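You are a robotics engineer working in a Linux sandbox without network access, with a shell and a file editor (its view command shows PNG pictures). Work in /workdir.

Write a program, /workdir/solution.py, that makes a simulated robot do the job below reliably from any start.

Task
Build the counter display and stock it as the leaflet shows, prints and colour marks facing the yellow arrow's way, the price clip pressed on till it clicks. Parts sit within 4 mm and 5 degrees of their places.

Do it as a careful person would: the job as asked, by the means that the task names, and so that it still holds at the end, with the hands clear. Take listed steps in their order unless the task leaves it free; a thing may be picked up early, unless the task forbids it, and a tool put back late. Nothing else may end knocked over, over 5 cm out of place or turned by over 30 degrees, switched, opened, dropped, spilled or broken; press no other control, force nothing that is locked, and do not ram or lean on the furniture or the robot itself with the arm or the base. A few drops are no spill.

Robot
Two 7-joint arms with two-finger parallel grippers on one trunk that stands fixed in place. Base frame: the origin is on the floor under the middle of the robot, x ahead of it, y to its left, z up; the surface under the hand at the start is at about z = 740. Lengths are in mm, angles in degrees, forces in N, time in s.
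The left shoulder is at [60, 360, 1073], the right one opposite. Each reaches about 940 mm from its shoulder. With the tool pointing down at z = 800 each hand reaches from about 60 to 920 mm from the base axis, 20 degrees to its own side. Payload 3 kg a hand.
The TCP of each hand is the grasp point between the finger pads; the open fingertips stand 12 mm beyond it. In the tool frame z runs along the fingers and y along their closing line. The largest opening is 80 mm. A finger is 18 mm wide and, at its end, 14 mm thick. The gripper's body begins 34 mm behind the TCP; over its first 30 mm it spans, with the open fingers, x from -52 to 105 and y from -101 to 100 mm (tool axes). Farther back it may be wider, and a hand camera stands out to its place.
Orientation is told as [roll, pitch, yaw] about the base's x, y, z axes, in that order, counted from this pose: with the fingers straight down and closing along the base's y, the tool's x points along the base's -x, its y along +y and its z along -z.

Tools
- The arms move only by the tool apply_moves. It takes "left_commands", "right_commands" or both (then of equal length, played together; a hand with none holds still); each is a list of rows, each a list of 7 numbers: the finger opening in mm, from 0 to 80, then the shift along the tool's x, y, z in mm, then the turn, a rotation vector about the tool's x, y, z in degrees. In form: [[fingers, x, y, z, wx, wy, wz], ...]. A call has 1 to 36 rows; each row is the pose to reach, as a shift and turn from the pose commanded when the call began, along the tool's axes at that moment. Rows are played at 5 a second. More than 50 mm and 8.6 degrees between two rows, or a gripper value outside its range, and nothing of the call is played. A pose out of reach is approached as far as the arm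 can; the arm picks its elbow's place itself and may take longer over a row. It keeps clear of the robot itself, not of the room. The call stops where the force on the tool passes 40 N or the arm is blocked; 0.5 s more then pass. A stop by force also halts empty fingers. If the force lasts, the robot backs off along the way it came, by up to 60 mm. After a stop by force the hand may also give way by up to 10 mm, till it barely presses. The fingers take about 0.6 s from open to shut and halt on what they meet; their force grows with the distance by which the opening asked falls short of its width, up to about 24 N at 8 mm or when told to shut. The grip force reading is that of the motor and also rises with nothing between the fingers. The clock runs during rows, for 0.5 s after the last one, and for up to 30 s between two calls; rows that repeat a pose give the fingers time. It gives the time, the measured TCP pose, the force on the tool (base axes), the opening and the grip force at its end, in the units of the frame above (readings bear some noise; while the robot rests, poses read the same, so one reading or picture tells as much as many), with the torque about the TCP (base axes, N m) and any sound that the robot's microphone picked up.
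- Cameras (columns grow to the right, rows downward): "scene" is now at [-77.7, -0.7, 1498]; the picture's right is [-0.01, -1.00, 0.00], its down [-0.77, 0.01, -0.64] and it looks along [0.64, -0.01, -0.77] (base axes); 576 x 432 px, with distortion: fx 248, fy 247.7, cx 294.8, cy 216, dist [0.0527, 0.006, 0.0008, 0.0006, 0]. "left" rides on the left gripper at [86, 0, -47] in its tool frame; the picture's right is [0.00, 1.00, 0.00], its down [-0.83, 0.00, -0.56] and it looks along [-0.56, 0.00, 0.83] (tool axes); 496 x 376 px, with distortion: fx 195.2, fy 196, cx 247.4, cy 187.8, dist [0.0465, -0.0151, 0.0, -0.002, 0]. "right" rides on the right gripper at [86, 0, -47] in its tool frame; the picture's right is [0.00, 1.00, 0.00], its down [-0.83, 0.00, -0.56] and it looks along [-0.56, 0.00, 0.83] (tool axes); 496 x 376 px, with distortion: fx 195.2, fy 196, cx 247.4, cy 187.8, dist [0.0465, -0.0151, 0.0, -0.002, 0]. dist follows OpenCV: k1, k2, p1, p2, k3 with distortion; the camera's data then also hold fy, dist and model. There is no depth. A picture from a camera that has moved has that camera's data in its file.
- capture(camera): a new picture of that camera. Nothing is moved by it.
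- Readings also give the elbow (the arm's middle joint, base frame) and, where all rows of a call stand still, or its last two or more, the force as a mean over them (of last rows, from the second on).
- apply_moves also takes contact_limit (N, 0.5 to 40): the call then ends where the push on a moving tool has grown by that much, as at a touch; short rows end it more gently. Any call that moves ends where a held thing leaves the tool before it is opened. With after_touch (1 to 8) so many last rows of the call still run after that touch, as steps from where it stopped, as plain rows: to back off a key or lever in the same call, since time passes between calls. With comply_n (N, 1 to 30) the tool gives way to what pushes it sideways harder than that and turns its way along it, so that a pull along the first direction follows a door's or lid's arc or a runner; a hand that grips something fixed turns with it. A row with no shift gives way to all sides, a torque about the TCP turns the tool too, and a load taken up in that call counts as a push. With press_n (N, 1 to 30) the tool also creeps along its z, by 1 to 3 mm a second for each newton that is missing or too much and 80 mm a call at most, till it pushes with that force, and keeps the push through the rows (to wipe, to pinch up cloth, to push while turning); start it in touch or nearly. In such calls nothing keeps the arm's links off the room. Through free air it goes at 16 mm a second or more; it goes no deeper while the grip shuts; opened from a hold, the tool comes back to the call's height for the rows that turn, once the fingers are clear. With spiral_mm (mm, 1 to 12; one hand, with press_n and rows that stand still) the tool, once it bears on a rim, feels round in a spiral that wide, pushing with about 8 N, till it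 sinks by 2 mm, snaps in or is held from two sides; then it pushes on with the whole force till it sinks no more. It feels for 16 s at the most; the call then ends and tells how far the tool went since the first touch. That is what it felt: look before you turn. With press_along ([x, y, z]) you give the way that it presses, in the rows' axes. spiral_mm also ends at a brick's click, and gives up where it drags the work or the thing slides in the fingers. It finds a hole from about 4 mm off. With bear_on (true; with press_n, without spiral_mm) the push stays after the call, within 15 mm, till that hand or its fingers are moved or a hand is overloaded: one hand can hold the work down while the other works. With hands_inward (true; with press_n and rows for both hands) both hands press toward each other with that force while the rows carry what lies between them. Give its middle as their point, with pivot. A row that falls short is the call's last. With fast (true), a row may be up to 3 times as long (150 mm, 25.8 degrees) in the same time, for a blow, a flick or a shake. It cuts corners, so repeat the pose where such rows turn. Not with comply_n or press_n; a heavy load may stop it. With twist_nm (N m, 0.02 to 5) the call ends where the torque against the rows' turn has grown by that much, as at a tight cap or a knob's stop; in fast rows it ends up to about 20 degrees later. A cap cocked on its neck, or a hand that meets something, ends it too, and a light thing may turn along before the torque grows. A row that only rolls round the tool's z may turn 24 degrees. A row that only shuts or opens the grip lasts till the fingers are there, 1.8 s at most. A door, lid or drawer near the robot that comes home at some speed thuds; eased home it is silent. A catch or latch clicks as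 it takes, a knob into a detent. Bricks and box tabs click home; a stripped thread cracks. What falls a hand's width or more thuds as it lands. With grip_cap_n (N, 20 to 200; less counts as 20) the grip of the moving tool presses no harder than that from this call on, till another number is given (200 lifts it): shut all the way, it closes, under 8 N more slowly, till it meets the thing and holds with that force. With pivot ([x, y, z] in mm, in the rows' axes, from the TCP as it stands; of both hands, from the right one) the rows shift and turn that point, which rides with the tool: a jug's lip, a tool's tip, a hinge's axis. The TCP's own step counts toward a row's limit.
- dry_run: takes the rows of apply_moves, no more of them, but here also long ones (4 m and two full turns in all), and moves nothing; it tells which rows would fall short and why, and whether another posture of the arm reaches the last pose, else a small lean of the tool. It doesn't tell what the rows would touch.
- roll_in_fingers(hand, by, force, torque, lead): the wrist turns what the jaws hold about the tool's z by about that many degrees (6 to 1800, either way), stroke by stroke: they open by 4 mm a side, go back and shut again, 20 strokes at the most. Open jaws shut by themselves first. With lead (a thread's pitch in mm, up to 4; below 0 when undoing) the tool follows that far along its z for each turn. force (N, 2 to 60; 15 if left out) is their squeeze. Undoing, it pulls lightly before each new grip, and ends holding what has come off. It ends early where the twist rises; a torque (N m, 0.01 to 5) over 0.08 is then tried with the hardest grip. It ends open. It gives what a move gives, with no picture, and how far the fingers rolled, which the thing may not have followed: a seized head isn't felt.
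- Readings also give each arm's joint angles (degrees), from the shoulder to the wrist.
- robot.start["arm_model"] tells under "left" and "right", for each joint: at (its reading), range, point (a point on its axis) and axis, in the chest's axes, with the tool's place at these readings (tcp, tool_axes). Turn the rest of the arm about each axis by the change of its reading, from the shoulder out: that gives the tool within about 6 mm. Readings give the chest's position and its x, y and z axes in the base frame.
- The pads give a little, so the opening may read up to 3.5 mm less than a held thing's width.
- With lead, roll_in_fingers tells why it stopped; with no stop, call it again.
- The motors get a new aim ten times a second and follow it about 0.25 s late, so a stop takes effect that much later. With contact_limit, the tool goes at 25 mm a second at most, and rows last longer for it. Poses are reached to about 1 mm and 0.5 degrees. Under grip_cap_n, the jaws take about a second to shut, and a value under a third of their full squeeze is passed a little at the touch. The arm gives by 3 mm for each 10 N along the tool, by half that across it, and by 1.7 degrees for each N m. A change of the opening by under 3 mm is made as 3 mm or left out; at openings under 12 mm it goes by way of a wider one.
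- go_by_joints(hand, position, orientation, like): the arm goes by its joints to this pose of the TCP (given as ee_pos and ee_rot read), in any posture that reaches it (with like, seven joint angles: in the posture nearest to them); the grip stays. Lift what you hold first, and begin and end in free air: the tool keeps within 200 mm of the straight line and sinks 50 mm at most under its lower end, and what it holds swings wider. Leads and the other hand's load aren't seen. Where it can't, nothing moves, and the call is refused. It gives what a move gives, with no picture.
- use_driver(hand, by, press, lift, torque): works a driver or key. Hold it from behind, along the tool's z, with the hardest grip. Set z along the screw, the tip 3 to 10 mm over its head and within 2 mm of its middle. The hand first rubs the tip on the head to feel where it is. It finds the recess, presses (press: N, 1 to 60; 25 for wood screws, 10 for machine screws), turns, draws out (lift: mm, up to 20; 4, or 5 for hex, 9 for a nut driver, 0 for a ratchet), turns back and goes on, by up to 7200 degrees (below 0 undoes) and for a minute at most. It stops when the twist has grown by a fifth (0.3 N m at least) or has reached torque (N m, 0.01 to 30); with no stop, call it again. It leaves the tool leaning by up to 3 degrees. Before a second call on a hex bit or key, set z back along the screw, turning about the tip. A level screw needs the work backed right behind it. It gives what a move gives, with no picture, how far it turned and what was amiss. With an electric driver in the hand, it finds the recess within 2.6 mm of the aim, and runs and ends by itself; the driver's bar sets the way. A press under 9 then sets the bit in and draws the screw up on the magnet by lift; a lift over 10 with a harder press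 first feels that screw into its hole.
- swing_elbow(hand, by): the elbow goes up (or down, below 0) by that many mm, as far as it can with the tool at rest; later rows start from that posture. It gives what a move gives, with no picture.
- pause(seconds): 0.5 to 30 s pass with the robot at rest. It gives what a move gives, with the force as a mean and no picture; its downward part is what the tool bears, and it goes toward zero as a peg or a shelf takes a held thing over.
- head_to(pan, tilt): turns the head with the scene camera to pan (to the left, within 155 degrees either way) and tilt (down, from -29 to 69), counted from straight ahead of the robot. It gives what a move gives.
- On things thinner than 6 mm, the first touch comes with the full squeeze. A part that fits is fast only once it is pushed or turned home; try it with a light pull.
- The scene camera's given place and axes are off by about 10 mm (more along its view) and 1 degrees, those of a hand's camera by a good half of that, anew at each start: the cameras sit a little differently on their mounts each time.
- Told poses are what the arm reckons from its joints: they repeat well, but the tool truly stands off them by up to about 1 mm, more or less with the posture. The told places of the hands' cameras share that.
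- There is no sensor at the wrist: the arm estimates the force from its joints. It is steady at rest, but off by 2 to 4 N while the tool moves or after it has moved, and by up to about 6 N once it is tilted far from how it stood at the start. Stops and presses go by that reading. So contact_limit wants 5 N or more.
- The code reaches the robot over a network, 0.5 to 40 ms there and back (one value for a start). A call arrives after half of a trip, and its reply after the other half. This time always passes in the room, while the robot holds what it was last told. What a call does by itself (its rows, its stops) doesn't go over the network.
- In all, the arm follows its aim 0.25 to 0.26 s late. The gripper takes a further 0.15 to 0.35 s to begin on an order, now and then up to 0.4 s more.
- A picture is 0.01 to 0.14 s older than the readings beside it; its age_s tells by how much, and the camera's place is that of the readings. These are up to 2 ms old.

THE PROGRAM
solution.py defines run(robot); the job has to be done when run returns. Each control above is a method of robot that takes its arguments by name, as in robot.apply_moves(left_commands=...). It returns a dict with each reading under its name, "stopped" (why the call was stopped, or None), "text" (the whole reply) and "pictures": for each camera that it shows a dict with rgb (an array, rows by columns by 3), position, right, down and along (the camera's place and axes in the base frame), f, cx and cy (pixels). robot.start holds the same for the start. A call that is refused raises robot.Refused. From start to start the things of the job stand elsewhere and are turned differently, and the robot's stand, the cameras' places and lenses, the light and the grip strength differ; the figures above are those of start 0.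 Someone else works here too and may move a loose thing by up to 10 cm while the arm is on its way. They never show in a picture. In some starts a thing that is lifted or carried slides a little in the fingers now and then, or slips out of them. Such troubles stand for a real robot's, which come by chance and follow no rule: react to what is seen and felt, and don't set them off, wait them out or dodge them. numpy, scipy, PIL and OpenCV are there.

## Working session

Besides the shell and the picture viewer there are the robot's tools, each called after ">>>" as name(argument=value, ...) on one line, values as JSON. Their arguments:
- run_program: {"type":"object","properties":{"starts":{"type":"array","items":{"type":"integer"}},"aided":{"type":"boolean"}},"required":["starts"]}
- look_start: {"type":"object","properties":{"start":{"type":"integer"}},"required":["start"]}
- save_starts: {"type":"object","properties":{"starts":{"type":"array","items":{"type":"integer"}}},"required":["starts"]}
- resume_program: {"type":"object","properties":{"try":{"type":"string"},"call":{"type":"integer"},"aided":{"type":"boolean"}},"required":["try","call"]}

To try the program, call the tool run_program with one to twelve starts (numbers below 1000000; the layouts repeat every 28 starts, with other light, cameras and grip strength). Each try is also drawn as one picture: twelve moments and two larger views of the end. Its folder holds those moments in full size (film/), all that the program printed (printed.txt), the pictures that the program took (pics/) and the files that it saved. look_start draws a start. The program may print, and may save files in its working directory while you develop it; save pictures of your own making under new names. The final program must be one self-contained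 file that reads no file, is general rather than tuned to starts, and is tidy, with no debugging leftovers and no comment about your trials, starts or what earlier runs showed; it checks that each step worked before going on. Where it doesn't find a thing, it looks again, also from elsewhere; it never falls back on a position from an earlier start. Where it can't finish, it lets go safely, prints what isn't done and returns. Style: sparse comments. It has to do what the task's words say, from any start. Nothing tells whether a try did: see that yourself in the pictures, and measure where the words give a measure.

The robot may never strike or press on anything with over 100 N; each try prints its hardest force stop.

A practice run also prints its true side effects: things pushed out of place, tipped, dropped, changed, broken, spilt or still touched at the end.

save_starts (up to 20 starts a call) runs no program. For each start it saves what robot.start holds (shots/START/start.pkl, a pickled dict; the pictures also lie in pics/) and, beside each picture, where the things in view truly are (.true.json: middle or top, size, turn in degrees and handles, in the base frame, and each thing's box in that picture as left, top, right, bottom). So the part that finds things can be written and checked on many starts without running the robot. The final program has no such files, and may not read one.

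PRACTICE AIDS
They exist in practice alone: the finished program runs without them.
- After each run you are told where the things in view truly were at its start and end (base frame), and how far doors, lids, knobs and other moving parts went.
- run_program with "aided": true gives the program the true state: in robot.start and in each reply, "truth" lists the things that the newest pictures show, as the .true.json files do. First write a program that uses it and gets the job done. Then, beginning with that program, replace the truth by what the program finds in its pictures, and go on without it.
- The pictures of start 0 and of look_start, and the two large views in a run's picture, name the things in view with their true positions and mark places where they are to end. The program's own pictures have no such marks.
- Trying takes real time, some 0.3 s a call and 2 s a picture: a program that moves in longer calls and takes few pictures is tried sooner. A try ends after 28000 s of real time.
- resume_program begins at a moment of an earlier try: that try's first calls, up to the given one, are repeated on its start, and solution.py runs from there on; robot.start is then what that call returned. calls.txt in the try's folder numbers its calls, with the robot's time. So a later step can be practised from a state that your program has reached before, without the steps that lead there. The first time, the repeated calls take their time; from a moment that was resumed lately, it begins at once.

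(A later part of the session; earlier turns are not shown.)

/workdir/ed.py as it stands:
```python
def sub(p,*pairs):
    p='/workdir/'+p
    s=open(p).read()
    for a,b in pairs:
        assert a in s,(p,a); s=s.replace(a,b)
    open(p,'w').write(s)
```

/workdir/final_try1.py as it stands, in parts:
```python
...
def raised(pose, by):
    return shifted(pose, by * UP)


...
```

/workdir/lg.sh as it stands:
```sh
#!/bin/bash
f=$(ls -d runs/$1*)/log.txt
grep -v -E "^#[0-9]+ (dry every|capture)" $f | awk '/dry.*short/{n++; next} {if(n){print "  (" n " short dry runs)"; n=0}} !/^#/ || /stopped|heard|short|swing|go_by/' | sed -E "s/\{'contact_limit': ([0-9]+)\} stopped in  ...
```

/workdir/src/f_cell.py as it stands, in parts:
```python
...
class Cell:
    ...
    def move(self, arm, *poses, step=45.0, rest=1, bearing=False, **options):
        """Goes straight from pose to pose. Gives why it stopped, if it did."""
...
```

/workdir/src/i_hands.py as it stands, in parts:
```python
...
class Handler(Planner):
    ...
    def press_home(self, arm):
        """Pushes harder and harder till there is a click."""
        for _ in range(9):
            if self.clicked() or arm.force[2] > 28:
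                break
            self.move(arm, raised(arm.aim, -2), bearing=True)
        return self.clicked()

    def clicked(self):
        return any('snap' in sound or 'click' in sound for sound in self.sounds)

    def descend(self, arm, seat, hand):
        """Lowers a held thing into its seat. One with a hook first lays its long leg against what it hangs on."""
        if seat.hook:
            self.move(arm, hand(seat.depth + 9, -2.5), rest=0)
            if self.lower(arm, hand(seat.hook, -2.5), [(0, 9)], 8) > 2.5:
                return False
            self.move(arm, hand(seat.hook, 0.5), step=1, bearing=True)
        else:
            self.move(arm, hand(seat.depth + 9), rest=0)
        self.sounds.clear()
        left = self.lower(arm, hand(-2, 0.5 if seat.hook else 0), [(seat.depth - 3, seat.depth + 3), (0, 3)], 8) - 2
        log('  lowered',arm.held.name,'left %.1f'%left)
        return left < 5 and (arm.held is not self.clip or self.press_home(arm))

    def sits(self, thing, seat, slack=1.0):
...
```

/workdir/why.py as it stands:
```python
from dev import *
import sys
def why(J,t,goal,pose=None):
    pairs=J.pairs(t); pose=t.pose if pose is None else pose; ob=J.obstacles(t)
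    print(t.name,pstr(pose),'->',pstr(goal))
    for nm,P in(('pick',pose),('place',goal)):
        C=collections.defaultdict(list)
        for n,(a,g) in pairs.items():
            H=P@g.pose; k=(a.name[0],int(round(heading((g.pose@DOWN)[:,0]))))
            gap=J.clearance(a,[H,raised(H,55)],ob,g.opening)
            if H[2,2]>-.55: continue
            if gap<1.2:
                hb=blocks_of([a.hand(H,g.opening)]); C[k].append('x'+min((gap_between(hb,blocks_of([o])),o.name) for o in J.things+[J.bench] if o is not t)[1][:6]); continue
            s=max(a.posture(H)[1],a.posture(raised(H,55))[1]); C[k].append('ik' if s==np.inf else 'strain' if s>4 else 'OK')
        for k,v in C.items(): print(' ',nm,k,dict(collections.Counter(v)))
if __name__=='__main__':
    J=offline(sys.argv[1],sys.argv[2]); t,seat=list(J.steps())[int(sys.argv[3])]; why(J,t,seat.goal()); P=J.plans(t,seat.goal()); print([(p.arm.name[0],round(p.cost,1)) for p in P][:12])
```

```bash
cd /workdir && ./lg.sh 036_start26 220 | sed -n 58,110p; ls runs | tail -5; ls runs/036_start26 runs/036_start26/film; sed -n 45,80p runs/036_start26/calls.txt | cut -c1-260
```

```text
== step 0 clip call 48
 plan clip left 4.1 (-15.0 18.0 -15.2 | -90.0 -85.0 0.0) of 12
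 recheck clip 0.50 [ 0.3 0. 0.8 0. -0. 0. ]
 search clip [(1372, 0.5), (1184, 0.61), (545, 0.44), (40, 0.19)]
#57 apply l t95 n15 [655.9, 277.2, 773.0] [76.2, 4.8, 0.0] w 23.8 F [-0.5, 0.1, 1.6] cl5 STOP row 11
 search clip [(1528, 0.67), (1515, 0.67), (1456, 0.63), (1297, 0.61)]
 found clip 1528 0.26 0.67 (685.7 289.8 754.4 | 164.8 0.0 90.0) 
 turns clip [1245, 1085]
 plan clip left 4.2 (-46.0 12.7 -7.2 | 15.0 0.0 -90.0) of 8
 recheck clip 0.65 [ 0.3 0. 0.6 -0. 0.1 -0. ]
 search clip [(1468, 0.65), (1457, 0.65), (983, 0.5), (981, 0.5)]
 held still 0.27 -0.01 0.29 slid 0.51 0.17 0.44 [-2.1 -3. -1.8 0.9 -1.5 0.7]
 sight clip [-2.3 -3. -2.3 1.2 -1.6 0.7] clip 0.47/227
 taker sees [-0.2 -0.7 -0.2 -0. -0. 0.1] (np.float64(0.5586494054023882), 164)
#92 go_by l t161 n0 [429.8, 569.9, 1140.0] [-0.2, 0.0, 0.0] w 22.2 F [0.0, 1.0, 2.3] {'hand': 'left'} 
 held still 0.61 0.25 0.38 slid 0.87 0.35 0.61 [-0.9 0.5 4. -1.2 -0.5 0.2]
 sight clip [-0.9 0.5 4. -1.2 -0.5 0.3] clip 0.55/150 base 0.52/1576
 held still 0.95 0.36 0.59 slid 0.90 0.36 0.60 [-0.4 0.1 0.4 -0.4 0. -0. ]
 sight clip [-0.2 0. 0.2 -0.2 -0. 0. ] clip 0.53/152 base 0.50/1555
 lowered clip left 1.9
#115 apply r t193 n7 [575.9, 118.6, 820.5] [86.5, -14.3, -1.1] w 10.2 F [0.2, -0.1, -1.9] heard: snap
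 held still 0.72 0.30 0.43 slid 0.67 0.30 0.43 [ 0.1 0. -0.2 0.2 -0. 0. ]
 sight clip [ 0.1 0. -0.2 0.2 -0. 0. ] clip 0.42/175 base 0.05/1369
 MOVED the base is not where it was
 (8 short dry runs)
#126 swing l t196 n0 [662.2, 205.1, 891.0] [-134.8, -36.1, -0.1] w 80.0 F [1.1, 0.7, 1.0] {'hand': 'left', 'by': 200} 
 (12 short dry runs)
#139 swing l t198 n0 [662.2, 205.1, 891.0] [-134.8, -36.1, -0.1] w 80.0 F [1.1, 0.7, 1.0] {'hand': 'left', 'by': 200} 
 (4 short dry runs)
#147 swing l t207 n0 [678.8, 174.5, 927.5] [-89.9, -1.1, 0.1] w 80.0 F [1.0, 0.7, 2.7] {'hand': 'left', 'by': 200} 
#148 swing l t211 n0 [678.8, 174.5, 927.5] [-89.9, -1.1, 0.1] w 80.0 F [1.0, 0.7, 2.7] {'hand': 'left', 'by': 200} 
 (8 short dry runs)
#157 swing l t214 n0 [678.8, 174.5, 927.5] [-89.9, -1.1, 0.1] w 80.0 F [1.1, 0.7, 2.7] {'hand': 'left', 'by': 200} 
 (4 short dry runs)
#162 swing l t217 n0 [678.8, 174.5, 927.5] [-89.9, -1.1, 0.1] w 80.0 F [1.0, 0.6, 2.6] {'hand': 'left', 'by': 200} 
 search base [(3234, 0.21), (2704, 0.18), (2600, 0.18), (2034, 0.15)]
#163 swing l t222 n0 [678.8, 174.5, 927.5] [-89.9, -1.1, 0.1] w 80.0 F [1.0, 0.6, 2.7] {'hand': 'left', 'by': 200} 
#164 swing l t226 n0 [678.8, 174.5, 927.5] [-89.9, -1.1, 0.1] w 80.0 F [0.9, 0.7, 2.7] {'hand': 'left', 'by': 200} 
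 (8 short dry runs)
#173 swing l t228 n0 [678.8, 174.5, 927.5] [-89.9, -1.1, 0.1] w 80.0 F [0.9, 0.6, 2.7] {'hand': 'left', 'by': 200} 
 (4 short dry runs)
#178 swing l t232 n0 [678.8, 174.5, 927.5] [-89.9, -1.1, 0.1] w 80.0 F [1.0, 0.7, 2.7] {'hand': 'left', 'by': 200} 
#179 swing l t235 n0 [678.8, 174.5, 927.5] [-89.9, -1.1, 0.1] w 80.0 F [1.0, 0.7, 2.6] {'hand': 'left', 'by': 200} 
#180 swing l t239 n0 [678.8, 174.5, 927.5] [-89.9, -1.1, 0.1] w 80.0 F [1.0, 0.6, 2.6] {'hand': 'left', 'by': 200} 
#181 swing l t243 n0 [678.8, 174.5, 927.5] [-89.9, -1.1, 0.1] w 80.0 F [1.0, 0.7, 2.7] {'hand': 'left', 'by': 200} 
#182 swing l t247 n0 [678.8, 174.5, 927.5] [-89.9, -1.1, 0.1] w 80.0 F [1.0, 0.7, 2.7] {'hand': 'left', 'by': 200} 
 search base [(5065, 0.13), (4645, 0.12), (4446, 0.11), (3961, 0.1)]
 tumbled base [(23981, 0.42), (23973, 0.42), (19979, 0.41), (19975, 0.41)]
 found base 23982 0.55 0.42 (680.5 112.4 781.1 | -93.5 0.5 0.2) askew
 turns base [56206, 48300, 34851, 34818]
#192 swing l t276 n0 [681.0, 219.9, 957.1] [-89.9, -14.0, 0.0] w 80.0 F [0.3, 0.1, 3.4] {'hand': 'left', 'by': 200} 
#193 swing l t280 n0 [681.0, 219.9, 957.1] [-89.9, -14.0, 0.0] w 80.0 F [0.3, 0.1, 3.4] {'hand': 'left', 'by': 200} 
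 (8 short dry runs)
035_start9
036_start26
036_start5
036_start6
036_start9
runs/036_start26:
calls.txt
film
film.png
log.txt
p000.pkl
p001.pkl
p002.pkl
p003.pkl
p004.pkl
p005.pkl
p006.pkl
p007.pkl
p008.pkl
p009.pkl
p010.pkl
p011.pkl
p012.pkl
p013.pkl
p014.pkl
p015.pkl
p016.pkl
p017.pkl
p018.pkl
p019.pkl
p020.pkl
p021.pkl
p022.pkl
p023.pkl
p024.pkl
p025.pkl
p026.pkl
p027.pkl
p028.pkl
p029.pkl
p030.pkl
p031.pkl
p032.pkl
p033.pkl
p034.pkl
p035.pkl
p036.pkl
p037.pkl
p038.pkl
p039.pkl
p040.pkl
p041.pkl
p042.pkl
pics
printed.txt
sight_019.pkl
sight_021.pkl
sight_023.pkl
solution.py
state_0.pkl
state_100.pkl

runs/036_start26/film:
00_0s.png
01_23s.png
02_41s.png
03_83s.png
04_106s.png
05_133s.png
06_161s.png
07_195s.png
08_235s.png
09_297s.png
10_352s.png
11_416s.png
45 56.1 s capture
46 56.2 s dry_run
47 59.5 s apply_moves
48 59.6 s capture
49 83.1 s dry_run
50 85.8 s apply_moves
51 85.8 s dry_run
52 87.4 s apply_moves
53 87.4 s dry_run
54 90.5 s apply_moves
55 90.6 s capture
56 91.8 s apply_moves
57 94.6 s apply_moves
58 95.5 s apply_moves
59 99.5 s apply_moves
60 101.2 s apply_moves
61 103.2 s apply_moves
62 103.2 s dry_run
63 106.4 s apply_moves
64 106.4 s capture
65 107.8 s dry_run
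66 109.5 s apply_moves
67 109.6 s dry_run
68 114.8 s apply_moves
69 117.8 s apply_moves
70 117.8 s capture
71 119.0 s apply_moves
72 122.5 s apply_moves
73 123.4 s apply_moves
74 124.8 s apply_moves
75 126.1 s apply_moves
76 126.2 s dry_run
77 133.3 s apply_moves
78 135.8 s apply_moves
79 138.0 s apply_moves
80 138.0 s dry_run
```

```bash
cd /workdir && cat src/j_job.py src/e_arm.py src/z_run.py
```

```text
# ---------------------------------------------------------------- the job

MOST_GOES = 12


class Job(Handler):
    rack_eased = False

    def spanning(self, y, entry, rest):
        """The pose of a part that joins the wings: it meets them at one height and comes to rest at another."""
        left, right = sorted((apply(wing.pose, [0, y, entry]) for wing in self.wings),
                             key=lambda point: point @ self.base.pose[:3, 0])
        return frame(*(left + right)[:2] / 2, TABLE + FLOOR + rest, heading(right - left))

    def steps(self):
        """The parts in the leaflet's order, each with its seat."""
        base, wings, card = self.base, self.wings, (1, 0.7, 1, 1.5, 0.4, 0.3)
        yield self.clip, Seat(lambda: base.pose @ frame(0, -108.6, 39), 21, [base], (2, 0.4, 1, 1, 1, 0.3), 15.5)
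        for wing, side in zip(wings, (-1, 1)):
            yield wing, Seat(lambda s=side: base.pose @ frame(s * SIDE, 11.9, FLOOR), 32, [base],
                             (0.6, 0.8, 0.7, 0.3, 1.5, 0.3))
        yield self.brace, Seat(lambda: self.spanning(82.5, 89, 40), 49, [base, *wings], card)
        for kind, (y, z) in STEPS.items():
            yield self.part[f'{kind} tier'], Seat(lambda y=y, z=z: self.spanning(y, z + 26, z), 26, [base, *wings],
                                                  (1.5, 1, 0.7, 0.7, 0.3, 0.4))
        for kind, (colour, x) in itertools.product(('cream', 'serum', 'lip balm'), POCKETS.items()):
            tier = self.part[f'{kind} tier']
            yield self.part[f'{colour} {kind}'], Seat(lambda t=tier, x=x: t.pose @ frame(x, 0, 6), 20, [base, *self.tiers],
                                                      (0.8, 0.8, 1.5, 2, 2, 2))
        yield self.header, Seat(lambda: self.spanning(63.5, 200, 147), 53, [base, *wings, *self.tiers], card)
        yield self.part['topper'], Seat(lambda: self.header.pose @ frame(75, 0, 99), 26, [base, self.header],
                                        (1.5, 0.7, 1.5, 2, 2, 1.5), 21.5)

    def ways(self, thing, goal):
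        """Ways to take a thing to its goal, each with one plan for every hand that holds it."""
        ways = [(plan,) for plan in self.plans(thing, goal) if plan.cost < 15]
        return ways if ways or thing.pose[2, 2] > 0.99 else self.relays(thing, goal)

    def slide(self, thing, plans):
        """Moves the rack, or a card along its slot, by gripping or by pushing it."""
        obstacles = self.obstacles(thing)
        plans = [plan for plan in sorted(plans, key=lambda plan: plan.cost) if self.clearance(
            plan.arm, [plan.pick @ plan.grasp.pose, plan.place @ plan.grasp.pose], obstacles, plan.grasp.opening) > 2]
        plan = self.choose(thing, plans, 0)
        if not plan:
            return False
        arm, host = plan.arm, thing.host
        by = (plan.place - plan.pick)[:3, 3] @ self.rack.pose[:3, :3] * [1, 1, 0]
        self.make_room(arm, [plan.place @ plan.grasp.pose])
        self.grip(thing, arm, plan.grasp, plan.pick)
        by, start = self.rack.pose[:3, :3] @ by, arm.aim
        things = {t: t.pose for t in self.with_contents(thing)}
        slack = 0 if arm.held else PUSH_GAP * by / np.linalg.norm(by)
        lift = 2 if host and arm.held else 0
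        end = shifted(start, by + slack)
        self.move(arm, raised(start, lift), raised(end, lift), end, step=5, rest=0, bearing=True, contact_limit=18)
        gone = (arm.pose - start)[:3, 3] * [1, 1, 0] - slack
        self.move(arm, shifted(arm.aim, -0.5 * slack), bearing=True)
        self.let_go(arm, plan.grasp.opening)
        thing.host = host
        for t, pose in things.items():
            t.pose = shifted(pose, gone)
        return True

    def cost_of(self, thing, goal):
        return min((way[0].cost for way in self.ways(thing, goal)), default=np.inf)

    def slide_header(self, thing, goal):
        """The header stands in the hand's way in the rack; it can slide along its slot."""
        header, start = self.header, self.header.pose
        if header not in self.things or header.host is not self.rack or thing is header:
            return False
        now, before, plans = apply(inv(self.rack.pose), start[:3, 3])[0], self.cost_of(thing, goal), []
        for x in (-100, 100, -88, -80, 80, -74):
            header.pose = end = self.rack.pose @ frame(x)
            clear = header.corners[:, 0].min() > self.left.shoulder[0] + 100
            after = self.cost_of(thing, goal) if clear and abs(x - now) > 15 else np.inf
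            header.pose = start
            if after < before - 1:
                plans += [plan._replace(cost=plan.cost + after)
                          for plan in self.plans(header, end, grasps_of('header') + pushing_grasps(np.sign(x - now)))]
        return self.slide(header, plans)

    def ease_rack(self, thing, goal):
        """The display stands in the hand's way at the rack; the rack can give a little."""
        rack, start, plans = self.rack, thing.pose, []
        if thing.host is not rack or self.rack_eased:
            return False
        before = self.cost_of(thing, goal)
        for far, way in itertools.product((25, 38), (90, 60, 120, 30, 150)):
            by = far * (rack.pose @ frame(yaw=way))[:3, 0]
            thing.pose = shifted(start, by)
            after = self.cost_of(thing, goal)
            thing.pose = start
            if after < before - 1:
                plans += [plan._replace(cost=plan.cost + after + far / 10)
                          for plan in self.plans(rack, shifted(rack.pose, by))]
        self.rack_eased = self.slide(rack, plans)
        return self.rack_eased

    def draw_out(self, thing, goal):
        """Draws a thing that lies flat with the fingertips to where there is room to grip it."""
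        flat = abs(thing.pose[2, :2]).max() > 0.95 and not thing.round and not thing.host
        plan = flat and self.choose(thing, self.drags(thing, goal), 0)
        if not plan:
            return False
        arm = plan.arm
        self.make_room(arm, [plan.place @ plan.grasp.pose])
        pose = self.approach(thing, arm, plan.grasp, plan.pick)
        if abs(self.lower(arm, raised(pose, -7), [(0, 12)], 5) - 7) < 3:
            pressed = raised(arm.pose, -1.3)
            self.move(arm, pressed, bearing=True)
            self.move(arm, shifted(pressed, (plan.place - plan.pick)[:3, 3]), step=4, bearing=True, contact_limit=25)
            thing.pose = shifted(thing.pose, (arm.pose - pressed)[:3, 3] * [1, 1, 0])
        self.move(arm, raised(arm.aim, 50), step=12)
        thing.sure = False
        return True

    def move_aside(self, thing, goal):
        """Sets a thing down where it can be gripped as its goal needs."""
        if not thing.name.endswith(('tier', *SIZES)):
            return False
        stops = (spot @ frame(yaw=yaw) for spot in self.free_spots(thing) for yaw in range(0, 360, 45))
        if thing in self.tiers:
            on_tray = (self.tray.pose @ frame(0, y, 0, yaw) for y in (66, 90, 120) for yaw in (0, 180))
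            others = self.obstacles(thing)
            stops = itertools.chain((stop for stop in on_tray
                                     if gap_between(blocks_of([thing.at(raised(stop, 4))]), others) > 3), stops)
        return self.carry(thing, self.by_way_of(thing, goal, stops))

    def carry(self, thing, plans):
        plan = self.choose(thing, plans)
        if not plan:
            return False
        self.grip(thing, plan.arm, plan.grasp, plan.pick)
        self.lift(plan.arm)
        self.set_down(plan.arm, plan.grasp.opening, plan.place)
        return True

    def lay_out(self, thing, _):
        """Takes a fallen thing out into the open."""
        if thing.host or thing.pose[2, 2] > 0.99 or not self.carry(thing, self.lay_outs(thing)):
            return False
        thing.sure, thing.askew = False, not thing.resting(thing.pose)
        return True

    def look_again(self, thing, _):
        if thing.host or thing.examined:
            return False
        self.examine(thing)
        return True

    def clear_around(self, thing, _):
        """Sets aside the nearest of the loose things that stand around a thing."""
        gaps = {t: gap_between(blocks_of([t]), blocks_of([thing]), 200) for t in self.things
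                if t is not thing and not t.host and t.name.endswith(('tier', *SIZES))}
        for other in sorted((t for t in gaps if gaps[t] < 100), key=gaps.get):
            spots = (spot for spot in self.free_spots(other)
                     if np.linalg.norm(spot[:3, 3] - thing.middle) > 90 + thing.shape.radius + other.shape.radius)
            plans = [plan for spot in itertools.islice(spots, 8)
                     for plan in self.plans(other, spot @ frame(yaw=heading(other.pose[:, 0])))]
            if self.carry(other, sorted(plans, key=lambda plan: plan.cost)):
                return True
        return False

    def fetch(self, thing, seat):
        """Gets a thing into the hand that can put it in. Gives that hand's grasp and the thing's spin, or None."""
        if thing not in self.things:
            self.look_for(thing)
        elif not thing.host and not thing.sure:
            self.examine(thing)
        goal = seat.goal()
        ways = self.ways(thing, goal)
        first = self.choose(thing, [way[0] for way in ways], seat.depth + HOVER)
        if not first:
            remedies = (self.move_aside, self.draw_out, self.slide_header, self.ease_rack, self.look_again, self.lay_out,
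                        self.clear_around)
            if not any(remedy(thing, goal) for remedy in remedies):
                raise Trouble(f'there is no way to take the {thing.name}')
            return None
        last = next(way[-1] for way in ways if way[0] is first)
        self.grip(thing, first.arm, first.grasp, first.pick)
        self.lift(first.arm)
        if last is not first:
            self.hand_over(first.arm, first.grasp.opening, last.arm, last.grasp, first.place)
        return last.arm, last.grasp, inv(goal) @ last.place

    def in_place(self, thing, seat, views):
        """Whether these views show a thing in its seat."""
        things = [thing, *(host for host in seat.hosts if host in self.things)]
        support, count = fit(views, things, self.freedoms(things), self.things, (6, 3))[thing]
        log('  placed',thing.name,'%.2f/%d'%(support,count))
        return (support > 0.2 or count < 15) and self.sits(thing, seat, 1.2)

    def install(self, thing, seat):
        hold = None
        for _ in range(MOST_GOES):
            try:
                hold = hold or self.fetch(thing, seat)
                if hold:
                    arm, grasp, spin = hold
                    self.insert(arm, grasp, seat, spin)
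                    hold = None
                    if (self.in_place(thing, seat, [self.picture(arm)]) or thing is self.clip
                            or self.in_place(thing, seat, self.review(thing))):
                        return
                    raise Moved(thing, 'is not in its place')
            except Moved as moved:
                log('  MOVED',moved)
                print(f'{moved}; looking for it again')
                hold = hold if hold and hold[0].held else None
                self.look_for(moved.thing)
        raise Trouble(f'the {thing.name} does not get to its place')

    def inspect(self):
        """Looks at the display from the front. Gives the parts that are not in their places."""
        points = grid_of(self.base.pose, (-120, 0, 120), (-110, 70), (40, 250))
        views = []
        for arm in self.arms:
            self.park(self.other(arm))
            views.append(self.look(arm, points, 290, azimuth=heading(self.base.pose[:, 1]) - 35 * arm.side, dip=42))
        parts = self.with_contents(self.base)
        supports = fit(views, parts, self.freedoms(parts), self.things, (5, 3))
        log('  inspect',' '.join('%s %.2f/%d'%(t.name[:8],*r) for t,r in supports.items()))
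        return [thing for thing, seat in self.steps()
                if (supports[thing][0] < 0.15 and supports[thing][1] > 30) or not self.sits(thing, seat, 1.2)]

    def stand_down(self):
        """Puts down whatever is held and takes both hands away."""
        for arm in self.arms:
            if arm.held:
                try:
                    self.set_down(arm, min(80, arm.width + 14), self.home)
                except (Trouble, Moved) as trouble:
                    print(trouble)
            if arm.held:
                self.lower(arm, at_height(arm.aim, TABLE + 10), [], 6)
                self.let_go(arm, min(80, arm.width + 14))
        for arm in self.arms:
            self.park(arm)


# ---------------------------------------------------------------- the arms

CAMERA = np.array([86.0, 0.0, -47.0])
CAMERA_DIP = 56.0


class Arm:
    """One arm: its kinematics, its latest readings and what it holds."""

    def __init__(self, name, start):
        self.name, self.side = name, 1 if name == 'left' else -1
        model = start['arm_model'][name]
        chest, rest = np.eye(4), np.eye(4)
        chest[:3, :3], chest[:3, 3] = np.array(start['chest axes']).T, start['chest position']
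        rest[:3, :3], rest[:3, 3] = np.array(model['tool_axes']).T, model['tcp']
        self.rest, self.zero = chest @ rest, np.array(model['at'])
        self.points, self.axes = apply(chest, model['point']), np.array(model['axis']) @ chest[:3, :3].T
        self.axes /= np.linalg.norm(self.axes, axis=1)[:, None]
        self.cross = np.cross(np.eye(3), self.axes[:, None])
        self.low, self.high = np.array(model['range']).T
        self.shoulder = self.points[0]
        self.mount = np.eye(4)
        self.held = self.grip = self.width = None
        self.misses = []
        self.asked = min(80.0, start[f'{name}_grip_width'])
        self.read(start)
        self.aim, self.moves = self.pose, 0
        self.camera = inv(self.pose) @ camera_pose(start['pictures'][name])

    def read(self, reply):
        self.settle(tool(*reply[f'{self.name}_ee_pos'], *reply[f'{self.name}_ee_rot'][::-1]))
        self.joints = np.array(reply[f'{self.name}_joint angles'], float)
        self.opening = reply[f'{self.name}_grip_width']
        self.force = np.array(reply[f'{self.name}_wrist_force'], float)

    def settle(self, pose):
        self.pose = pose
        if self.held:
            self.held.pose = pose @ self.grip

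    def release(self):
        thing, self.held = self.held, None
        thing.shape = thing.usual
        return thing

    def hand(self, pose=None, opening=None):
        opening = self.opening if opening is None else opening
        return Thing(self.name, hand_shape(round(opening)), self.pose if pose is None else pose)

    def links(self, joints):
        """The tool's pose and each joint's point and axis."""
        angle = np.radians(joints - self.zero)[:, None, None]
        turns = np.tile(np.eye(4), (7, 1, 1))
        turns[:, :3, :3] += np.sin(angle) * self.cross + (1 - np.cos(angle)) * self.cross @ self.cross
        turns[:, :3, 3] = self.points - (turns[:, :3, :3] @ self.points[..., None])[..., 0]
        for i in range(1, 7):
            turns[i] = turns[i - 1] @ turns[i]
        spin = turns[:, :3, :3]
        return (turns[6] @ self.rest, (spin @ self.points[..., None])[..., 0] + turns[:, :3, 3],
                (spin @ self.axes[..., None])[..., 0])

    def forearm(self, joints):
        _, points, axes = self.links(joints)
        along = points[4] - points[3]
        across = np.cross(axes[5], along) * self.side
        turn = np.c_[along, np.cross(across, along), across]
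        pose = frame(*points[4])
        pose[:3, :3] = turn / np.linalg.norm(turn, axis=0)
        return Thing('forearm', forearm_shape(), pose)

    def angles(self, pose):
        """Yaw, pitch and roll of a hand pose, with the yaw wound as the last joint can take it."""
        turn = pose @ DOWN
        yaw, pitch, roll = heading(turn[:, 0]), heading([np.hypot(*turn[:2, 0]), -turn[2, 0]]), heading(turn[2, 2:0:-1])
        middle = heading(apply(pose, [0, 0, -150]) - self.shoulder) - 45 * self.side
        return np.array([middle + wrap(yaw - middle), pitch, roll])

    def posture(self, pose):
        """Joint angles that reach the pose with the elbow up, or None, and how strained they are."""
        ahead = heading(apply(pose, [0, 0, -150]) - self.shoulder)
        joints = np.array([-self.side * ahead, 15, 0, 110, 0, 60, self.side * (self.angles(pose)[0] - ahead)], float)
        for _ in range(40):
            now, points, axes = self.links(joints)
            error = np.r_[(pose[:3, 3] - now[:3, 3]) / 300,
                          cv2.Rodrigues(pose[:3, :3] @ now[:3, :3].T)[0].ravel()]
            near = np.exp((self.low - joints) / 9), np.exp((joints - self.high) / 9)
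            if np.abs(error).max() < 0.002:
                return joints, float((near[0] + near[1]).sum() * 4 + (joints[2] / 70) ** 2 + (joints[4] / 110) ** 2)
            jacobian = np.r_[np.cross(axes, now[:3, 3] - points).T / 300, axes.T]
            ease = 1 / (1 + 12 * (near[0] + near[1]))
            inverse = (jacobian * ease).T @ np.linalg.inv((jacobian * ease) @ jacobian.T + 1e-3 * np.eye(6))
            wish = 0.25 * (near[0] - near[1]) - 0.2 * np.radians(joints) * [0, 0, 1, 0, 0, 0, 0]
            step = np.degrees(inverse @ (error - jacobian @ wish) + wish)
            joints = np.clip(joints + step * min(1, 25 / np.abs(step).max()), self.low + 3, self.high - 3)
        return None, np.inf

    def eased(self, pose):
        """A pose, leant toward the shoulder as far as it takes to reach it."""
        ahead = frame(*pose[:3, 3], heading(pose[:3, 3] - self.shoulder))
        leant = (ahead @ frame(pitch=-lean) @ inv(ahead) @ pose for lean in (0, 8, 16, 24, 32))
        return next((option for option in leant if self.posture(option)[1] < 2.5), pose)

    def steps(self, poses, length, turn):
        """The way through some poses, cut into steps no longer than these."""
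        out = []
        for start, end in zip(poses, poses[1:]):
            first, last = self.angles(start), self.angles(end)
            count = int(np.ceil(max(np.linalg.norm(end[:3, 3] - start[:3, 3]) / length,
                                    np.abs(last - first).sum() / turn, 1e-3)))
            out += [tool(*(start[:3, 3] + s * (end[:3, 3] - start[:3, 3])), *(first + s * (last - first)))
                    for s in np.arange(1, count + 1) / count]
        return out


def watching(target, distance, azimuth, dip):
    """The hand pose whose camera looks at the target."""
    pose = tool(0, 0, 0, azimuth, dip - CAMERA_DIP)
    return shifted(pose, target - distance * frame(0, 0, 0, azimuth, dip)[:3, 0] - apply(pose, CAMERA))


def run(robot):
    job = Job(robot)
    left = [thing for thing, _ in job.steps()]
    try:
        job.survey()
        for thing, seat in job.steps():
            job.install(thing, seat)
            left.remove(thing)
        left = job.inspect()
    except (Trouble, Moved, robot.Refused) as trouble:
        print(f'Stopped: {trouble}.')
    job.stand_down()
    print(f'Not in place: {", ".join(thing.name for thing in left)}.' if left else 'The display is built and stocked.')
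```

```bash
cd /workdir && grep -n -E "^#(10[5-9]|11[0-9]) " runs/036_start26/log.txt | cut -c1-220; cat src/f_cell.py | sed -n 1,110p
```

```text
179:#105 apply r t182 n4 [575.6, 118.4, 794.5] [86.6, -14.3, -1.3] w 10.2 F [-1.8, 0.7, -0.5]  
180:#106 apply r t184 n7 [576.0, 119.1, 781.0] [86.6, -14.5, -1.3] w 10.2 F [-1.3, -0.5, 6.9] {'contact_limit': 8} 
182:#107 apply r t185 n2 [576.1, 119.1, 781.0] [86.6, -14.5, -1.3] w 10.2 F [-2.0, -1.0, 8.8]  
183:#108 apply r t186 n2 [576.3, 119.3, 780.9] [86.6, -14.6, -1.3] w 10.2 F [-2.8, -1.8, 12.4]  
184:#109 apply r t187 n2 [576.4, 119.4, 780.8] [86.6, -14.6, -1.4] w 10.2 F [-1.8, -1.6, 15.6]  
185:#110 apply r t188 n2 [576.6, 119.5, 779.4] [86.7, -14.6, -1.6] w 10.2 F [-2.0, -1.4, 17.1]  
186:#111 apply r t189 n2 [577.0, 119.9, 779.3] [86.6, -14.6, -1.5] w 10.2 F [-3.5, -2.2, 21.5]  
187:#112 apply r t190 n2 [577.3, 120.3, 779.2] [86.6, -14.6, -1.6] w 10.2 F [-4.2, -1.1, 25.0]  
188:#113 apply r t190 n2 [577.5, 120.6, 779.1] [86.7, -14.6, -1.7] w 10.2 F [-3.3, -1.2, 28.3]  
189:#114 apply r t191 n2 [577.6, 120.6, 779.2] [86.7, -14.6, -1.7] w 10.2 F [-1.4, 0.0, 21.0]  
190:#115 apply r t193 n7 [575.9, 118.6, 820.5] [86.5, -14.3, -1.1] w 10.2 F [0.2, -0.1, -1.9]   heard: snap
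191:#116 capture left -> p023
192:#117 capture right -> p024
196:#118 dry left hand would fall short: row 4 (row 4: the arm would meet the other arm; short by 89.0 mm and 0.0 degrees; no clear posture reaches the last pose f
197:#119 dry left hand would fall short: row 4 (row 4: the arm would meet the other arm; short by 89.0 mm and 0.0 degrees; no clear posture reaches the last pose f


# ---------------------------------------------------------------- moving about

class Trouble(Exception):
    """A step can't go on as planned."""


class Moved(Exception):
    """A thing is not where it was thought to be."""

    def __init__(self, thing, how):
        super().__init__(f'the {thing.name} {how}')
        self.thing = thing


class Cell:
    """The robot, the things known to be around it, and ways of moving among them."""

    def __init__(self, robot):
        self.robot = robot
        self.left, self.right = self.arms = [Arm(name, robot.start) for name in ('left', 'right')]
        self.things = []
        self.sounds = []
        self.table = ConvexHull(rectangle(200, 1000, -750, 750))
        edge = max(600, *(arm.pose[0, 3] for arm in self.arms)) - 410
        self.bench = Thing('bench', bench_shape(), frame(edge, -200, TABLE))

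    def other(self, arm):
        return self.right if arm is self.left else self.left

    def note(self, reply):
        self.sounds += [line for line in reply['text'].split('\n') if line.startswith('heard')]
        for arm in self.arms:
            arm.read(reply)
        return reply['stopped']

    def rows(self, arm, poses):
        rows, last = [], np.zeros(3)
        for pose in poses:
            row = untwist(inv(arm.aim) @ pose)
            around = row[3:] * (1 - 360 / max(np.linalg.norm(row[3:]), 1e-6))
            last = min(row[3:], around, key=lambda turn: np.linalg.norm(turn - last))
            rows.append([float(v) for v in (arm.asked, *row[:3], *last)])
        return {f'{arm.name}_commands': rows}

    def move(self, arm, *poses, step=45.0, rest=1, bearing=False, **options):
        """Goes straight from pose to pose. Gives why it stopped, if it did."""
        way = []
        for start, end in zip([arm.aim, *poses], poses):
            way += arm.steps([start, end], step, 8.0) + [end] * rest
        while way:
            count = sum(1 for _ in itertools.takewhile(lambda pose: apart(arm.aim, pose)[1] < 150, way[:36]))
            part, way = way[:count], way[count:]
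            stopped = self.note(self.robot.apply_moves(**self.rows(arm, part), **options))
            shift, turn = apart(part[-1], arm.pose)
            if not stopped and not bearing and (shift > 4 or turn > 2.5):
                stopped = 'fell short'
            # The pose commanded is not told, so it is tracked, and in free air drawn toward the pose measured.
            if stopped:
                arm.aim, arm.moves = arm.pose, 0
            else:
                arm.moves += not bearing
                arm.aim = part[-1] if bearing else between(part[-1], arm.pose, max(0.2, 1 / arm.moves))
            if stopped and arm.held:
                self.note(self.robot.pause(seconds=0.5))
            self.check_grip()
            if stopped:
                return stopped
        return None

    def check_grip(self):
        for arm in self.arms:
            if arm.held and arm.opening < max(0.45 * arm.width, arm.width - 7):
                raise Moved(arm.release(), 'has left the fingers')

    def fingers(self, arm, opening):
        arm.asked = opening
        self.note(self.robot.apply_moves(**self.rows(arm, [arm.aim] * 2)))

    def in_reach(self, arm, poses):
        way = arm.steps([arm.aim, *poses], 2000, 70)
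        try:
            return 'fall short' not in self.robot.dry_run(**self.rows(arm, way[:36]))['text']
        except self.robot.Refused:
            return False

    def obstacles(self, *without):
        return blocks_of([self.bench] + [t for t in self.things if t not in without])

    def around(self, arm, *without):
        """All that an arm has to keep clear of."""
        other = self.other(arm)
        things = [t for t in self.things if t not in (arm.held, other.held, *without)]
        return blocks_of([self.bench, *things, *self.body(other)])

    def body(self, arm):
        return [arm.hand(), arm.forearm(arm.joints)] + [arm.held] * bool(arm.held)

    def clearance(self, arm, poses, obstacles, opening=None, load=None, enough=-np.inf):
        """The least gap of a hand and its load, a (thing, grip), on the way through some poses."""
        least, skip = np.inf, 0
        for pose in [poses[0], *arm.steps(poses, 5.0, 2.0)]:
            skip -= 1
            if skip < 0:
                moving = [arm.hand(pose, opening)] + ([load[0].at(pose @ load[1])] if load else [])
                gap = gap_between(blocks_of(moving), obstacles)
                least, skip = min(least, gap), int((gap - 12) / 8)
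                if least < enough:
                    break
```

```bash
cd /workdir && for f in runs/0[2-3]*/log.txt; do grep -H -A8 "lowered clip" $f | grep -E "lowered clip|heard|apply" | cut -c1-170 | sed 's/runs\///; s/\/log.txt//' | awk 'NR<=9' | grep -E "lowered|heard" ; done | head -120
```

```text
022_start3:  lowered clip left 2.2
022_start3-#149 apply r t243 n2 [324.5, 21.7, 776.6] [90.2, -0.1, -0.6] w 10.0 F [-0.4, -2.2, 19.9]   heard: snap
024_start0:  lowered clip left 1.4
024_start0-#105 apply l t161 n2 [374.5, 34.8, 777.8] [-92.0, 30.6, 0.1] w 10.5 F [-2.9, 2.8, 20.5]   heard: snap
024_start5:  lowered clip left 2.6
024_start5-#85 apply l t127 n2 [566.4, 6.6, 777.2] [-100.9, -0.1, 0.2] w 10.0 F [-3.0, 0.8, 19.6]   heard: snap
025_start1:  lowered clip left 1.9
025_start1-#93 apply r t146 n2 [343.1, -9.2, 777.8] [89.5, -14.7, -0.4] w 10.2 F [-1.8, -0.1, 19.4]   heard: snap
025_start17:  lowered clip left 1.8
025_start17-#124 apply r t200 n2 [405.3, 32.0, 776.5] [92.0, -0.6, -0.2] w 10.3 F [-2.5, -2.3, 17.3]   heard: snap
026_start14:  lowered clip left 2.3
026_start14-#98 apply l t142 n2 [361.4, 186.9, 777.8] [-179.7, 0.1, 0.1] w 10.4 F [-1.0, 4.3, 18.2]   heard: snap
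026_start2:  lowered clip left 2.0
026_start2-#125 apply l t218 n2 [344.9, 151.4, 779.0] [-91.3, 14.8, 0.8] w 10.1 F [-2.7, 4.2, 16.8]   heard: snap
026_start6:  lowered clip left 2.5
026_start6-#87 apply l t137 n2 [562.3, -48.9, 777.9] [-7.9, -0.5, -0.1] w 10.2 F [-4.2, 3.4, 17.0]   heard: snap
028_start10:  lowered clip left 2.6
028_start10-#111 apply r t200 n2 [293.4, 139.1, 776.7] [-89.5, -15.0, 0.1] w 10.4 F [-2.9, -4.5, 16.5]   heard: snap
028_start14:  lowered clip left 2.4
028_start14-#91 apply l t145 n2 [361.3, 186.6, 777.9] [-179.7, 0.3, 0.0] w 10.4 F [-1.6, 2.6, 17.2]   heard: snap
028_start23:  lowered clip left 2.4
028_start23-#86 apply l t146 n2 [401.8, 204.6, 778.0] [-168.7, 0.2, 0.1] w 10.1 F [-3.8, 3.8, 15.8]   heard: snap
028_start3:  lowered clip left 1.7
028_start3-#110 apply r t196 n2 [324.2, 20.5, 777.0] [90.4, -15.1, -0.7] w 10.2 F [-3.0, 2.8, 19.5]   heard: snap
028_start7:  lowered clip left 2.2
028_start7-#90 apply r t155 n2 [243.6, 82.0, 778.0] [96.3, 0.1, 0.2] w 10.3 F [-0.1, -1.3, 18.6]   heard: snap
028_start9:  lowered clip left 2.5
028_start9-#98 apply l t169 n2 [460.6, -66.3, 777.4] [12.8, 0.0, 0.4] w 10.2 F [-4.0, 4.6, 18.7]   heard: snap
029_start11:  lowered clip left 2.0
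029_start11-#94 apply l t158 n2 [300.2, -33.5, 777.3] [-97.4, 0.0, 0.6] w 10.1 F [-1.1, 4.3, 20.9]   heard: snap
029_start12:  lowered clip left 1.9
029_start12-#88 apply l t144 n2 [420.8, 39.2, 776.9] [-91.2, 0.5, -0.2] w 10.1 F [-1.7, 2.1, 19.0]   heard: snap
029_start13:  lowered clip left 2.2
029_start13-#128 apply r t227 n2 [426.9, -14.6, 776.9] [-78.2, 15.2, 0.5] w 10.4 F [-3.2, -3.4, 21.4]   heard: snap
029_start15:  lowered clip left 2.1
029_start15-#127 apply r t227 n2 [409.9, -47.5, 777.7] [-0.6, 15.1, -0.1] w 10.1 F [-3.2, -2.5, 19.2]   heard: snap
029_start16:  lowered clip left 1.6
029_start16-#110 apply r t193 n2 [393.5, 40.3, 778.1] [90.1, 0.1, 0.2] w 10.3 F [-3.1, -1.9, 18.4]   heard: snap
029_start8:  lowered clip left 2.3
029_start8-#88 apply l t140 n2 [419.0, 23.0, 777.8] [-89.6, 0.0, 0.4] w 10.2 F [-0.1, 3.6, 18.5]   heard: snap
030_start11:  lowered clip left 2.0
030_start11-#94 apply l t154 n2 [299.8, -33.7, 777.8] [-97.5, 0.0, 0.1] w 10.1 F [-1.5, 3.0, 18.5]   heard: snap
030_start28:  lowered clip left 1.8
030_start28-#124 apply l t218 n2 [373.6, 33.4, 775.6] [-92.3, 29.8, 0.0] w 10.4 F [-1.2, 0.3, 16.2]   heard: snap
030_start29:  lowered clip left 2.2
030_start29-#93 apply r t157 n2 [343.9, -11.8, 778.5] [90.0, -15.7, -1.0] w 10.2 F [-1.1, -1.1, 20.3]   heard: snap
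030_start32:  lowered clip left 0.5
030_start34:  lowered clip left 2.5
030_start34-#88 apply l t134 n2 [563.8, -48.7, 777.7] [-7.7, -0.1, 0.0] w 10.2 F [-4.4, 4.1, 18.7]   heard: snap
030_start37:  lowered clip left 2.2
030_start37-#89 apply l t141 n2 [472.2, -63.6, 776.9] [13.0, -0.1, 0.2] w 10.2 F [-3.0, 4.2, 16.4]   heard: snap
030_start38:  lowered clip left 2.4
030_start38-#130 apply r t237 n2 [293.3, 141.8, 775.5] [89.9, 30.1, -0.1] w 10.3 F [1.3, -5.5, 17.3]   heard: snap
033_start18:  lowered clip left 1.1
033_start18-#114 apply r t190 n2 [458.7, -110.1, 777.9] [177.9, -13.8, 0.4] w 10.2 F [-0.9, 0.4, 13.6]   heard: snap
033_start19:  lowered clip left 2.0
033_start19-#87 apply l t135 n2 [357.0, 130.6, 777.8] [-86.4, -0.1, 0.2] w 10.2 F [-3.3, 6.1, 17.3]   heard: snap
033_start20:  lowered clip left 3.2
033_start20-#93 apply l t146 n2 [314.7, 22.3, 784.3] [-92.4, 29.5, 0.3] w 10.2 F [-4.6, 2.6, 8.4]   heard: snap
033_start21:  lowered clip left 2.2
033_start21-#110 apply r t193 n2 [315.2, 92.4, 777.7] [-91.2, -15.1, 0.5] w 10.3 F [-1.8, -4.2, 16.0]   heard: snap
033_start22:  lowered clip left 3.0
033_start22-#90 apply l t136 n2 [538.5, 74.7, 777.5] [-3.4, -0.6, 0.0] w 10.3 F [-3.8, 0.0, 18.1]   heard: snap
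033_start24:  lowered clip left 2.0
033_start24-#91 apply l t151 n2 [395.1, 73.3, 777.7] [-175.4, 0.3, 0.1] w 10.1 F [-3.0, 3.3, 15.7]   heard: snap
033_start25:  lowered clip left 2.1
033_start25-#94 apply l t153 n2 [375.4, 16.5, 777.3] [-91.3, -0.2, 0.1] w 10.4 F [-2.6, 1.3, 20.9]   heard: snap
034_start10:  lowered clip left 2.4
034_start10-#138 apply r t235 n2 [293.6, 142.1, 777.8] [89.9, 31.5, 0.3] w 10.4 F [-0.5, -7.0, 20.9]   heard: snap
034_start26:  lowered clip left 1.7
034_start26-#147 apply r t262 n2 [577.2, 119.4, 778.4] [86.4, -15.5, -0.6] w 10.2 F [-2.7, -1.2, 18.7]   heard: snap
034_start27:  lowered clip left 2.1
034_start27-#151 apply r t251 n2 [492.9, -68.4, 776.6] [-5.0, 15.7, 0.9] w 10.4 F [-2.0, -4.1, 18.1]   heard: snap
035_start1:  lowered clip left 1.7
035_start1-#96 apply r t165 n2 [343.4, -9.4, 780.6] [89.8, -11.3, -0.4] w 10.0 F [-0.7, -1.4, 19.7]   heard: snap
035_start11:  lowered clip left 2.1
035_start11-#94 apply l t160 n2 [300.0, -32.9, 777.4] [-97.5, 0.1, 0.2] w 10.1 F [0.6, 5.4, 19.7]   heard: snap
035_start26:  lowered clip left 1.9
035_start26-#109 apply r t186 n2 [576.9, 120.7, 778.1] [86.2, -14.7, -0.2] w 10.2 F [-2.7, 0.5, 15.4]   heard: snap
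035_start5:  lowered clip left 2.8
035_start5-#88 apply l t142 n2 [566.4, 6.2, 777.5] [-101.1, 0.0, 0.8] w 10.0 F [-0.7, -0.2, 19.2]   heard: snap
035_start6:  lowered clip left 2.6
035_start6-#99 apply l t161 n2 [562.8, -48.8, 777.2] [-7.8, 0.0, -0.2] w 10.2 F [-3.7, 3.4, 18.1]   heard: snap
035_start9:  lowered clip left 2.3
035_start9-#89 apply l t143 n2 [472.0, -63.4, 777.6] [12.8, 0.1, -0.1] w 10.2 F [-2.7, 3.6, 20.4]   heard: snap
036_start26:  lowered clip left 1.9
036_start5:  lowered clip left 2.6
036_start5-#88 apply l t143 n2 [566.3, 6.6, 777.3] [-100.9, 0.1, 0.6] w 10.0 F [-2.6, 2.4, 18.3]   heard: snap
036_start6:  lowered clip left 2.8
036_start6-#91 apply l t145 n2 [562.1, -49.3, 777.2] [-7.8, -0.5, 0.0] w 10.2 F [-4.4, 5.0, 21.2]   heard: snap
036_start9:  lowered clip left 2.5
036_start9-#89 apply l t145 n2 [472.7, -62.8, 777.5] [12.8, 0.1, 0.1] w 10.2 F [-2.0, 2.7, 19.1]   heard: snap
```

```bash
cd /workdir && python - <<'E'
from ed import sub
sub('src/i_hands.py',
('''        """Pushes harder and harder till there is a click."""
        for _ in range(9):
            if self.clicked() or arm.force[2] > 28:
                break
            self.move(arm, raised(arm.aim, -2), bearing=True)
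        return self.clicked()
''','''        """Pushes harder and harder till there is a click, which may also come as the push eases."""
        start = arm.aim
        while not self.clicked() and arm.force[2] < 28 and arm.aim[2, 3] > start[2, 3] - 17:
            self.move(arm, raised(arm.aim, -2), bearing=True)
        while not self.clicked() and arm.aim[2, 3] < start[2, 3] + 3:
            self.move(arm, raised(arm.aim, 2), bearing=True)
        return self.clicked()
'''),
('''        return left < 5 and (arm.held is not self.clip or self.press_home(arm))
''','''        if arm.held is self.clip:
            return self.clicked() or (left < 5 and self.press_home(arm))
        return left < 5
'''))
E
./lg.sh 036_start5 200 | awk '/== step 1/,0' | head -50; python why.py 036_start5 101 1 2>&1 | tail -30
```

```text
== step 1 near wing call 93
 plan near wing left 1.5 (0.0 63.5 187.0 | 90.0 0.0 0.0) of 16
 recheck near wing 0.46 [ 0.3 -0.2 0. -0. -0.1 0.2]
 DROP near wing (659.3 330.5 845.3 | -98.8 0.0 -0.1)
 MOVED the near wing has left the fingers
 search near wing [(0, 0.06), (0, 0.02)]
 tumbled near wing [(912, 0.42), (886, 0.42)]
 found near wing 913 0.13 0.42 (669.2 327.8 749.5 | -98.8 -4.4 0.2) askew
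 turns near wing [652]
 search near wing [(0, 0.06), (0, 0.04)]
 tumbled near wing [(966, 0.4), (0, 0.09)]
 found near wing 967 0.24 0.40 (669.3 327.9 748.9 | -98.7 -4.3 0.1) askew
 turns near wing [1300]
FAIL Trouble('there is no way to take the near wing') fetch:2478 < install:2498 < run:2614
near wing (669.3 327.9 748.9 | yaw -98.72 p -4.29 r 0.07) -> (705.2 92.4 744.0 | yaw -100.87 p 0.00 r 0.00)
  pick ('l', 90) {'xfar wi': 14}
  pick ('l', -90) {'xfar wi': 14}
  pick ('r', 90) {'xfar wi': 14}
  pick ('r', -90) {'xfar wi': 14}
  place ('l', 90) {'OK': 8, 'ik': 6}
  place ('l', -90) {'OK': 8, 'ik': 6}
  place ('r', 90) {'ik': 8, 'OK': 6}
  place ('r', -90) {'ik': 8, 'OK': 6}
[]
```

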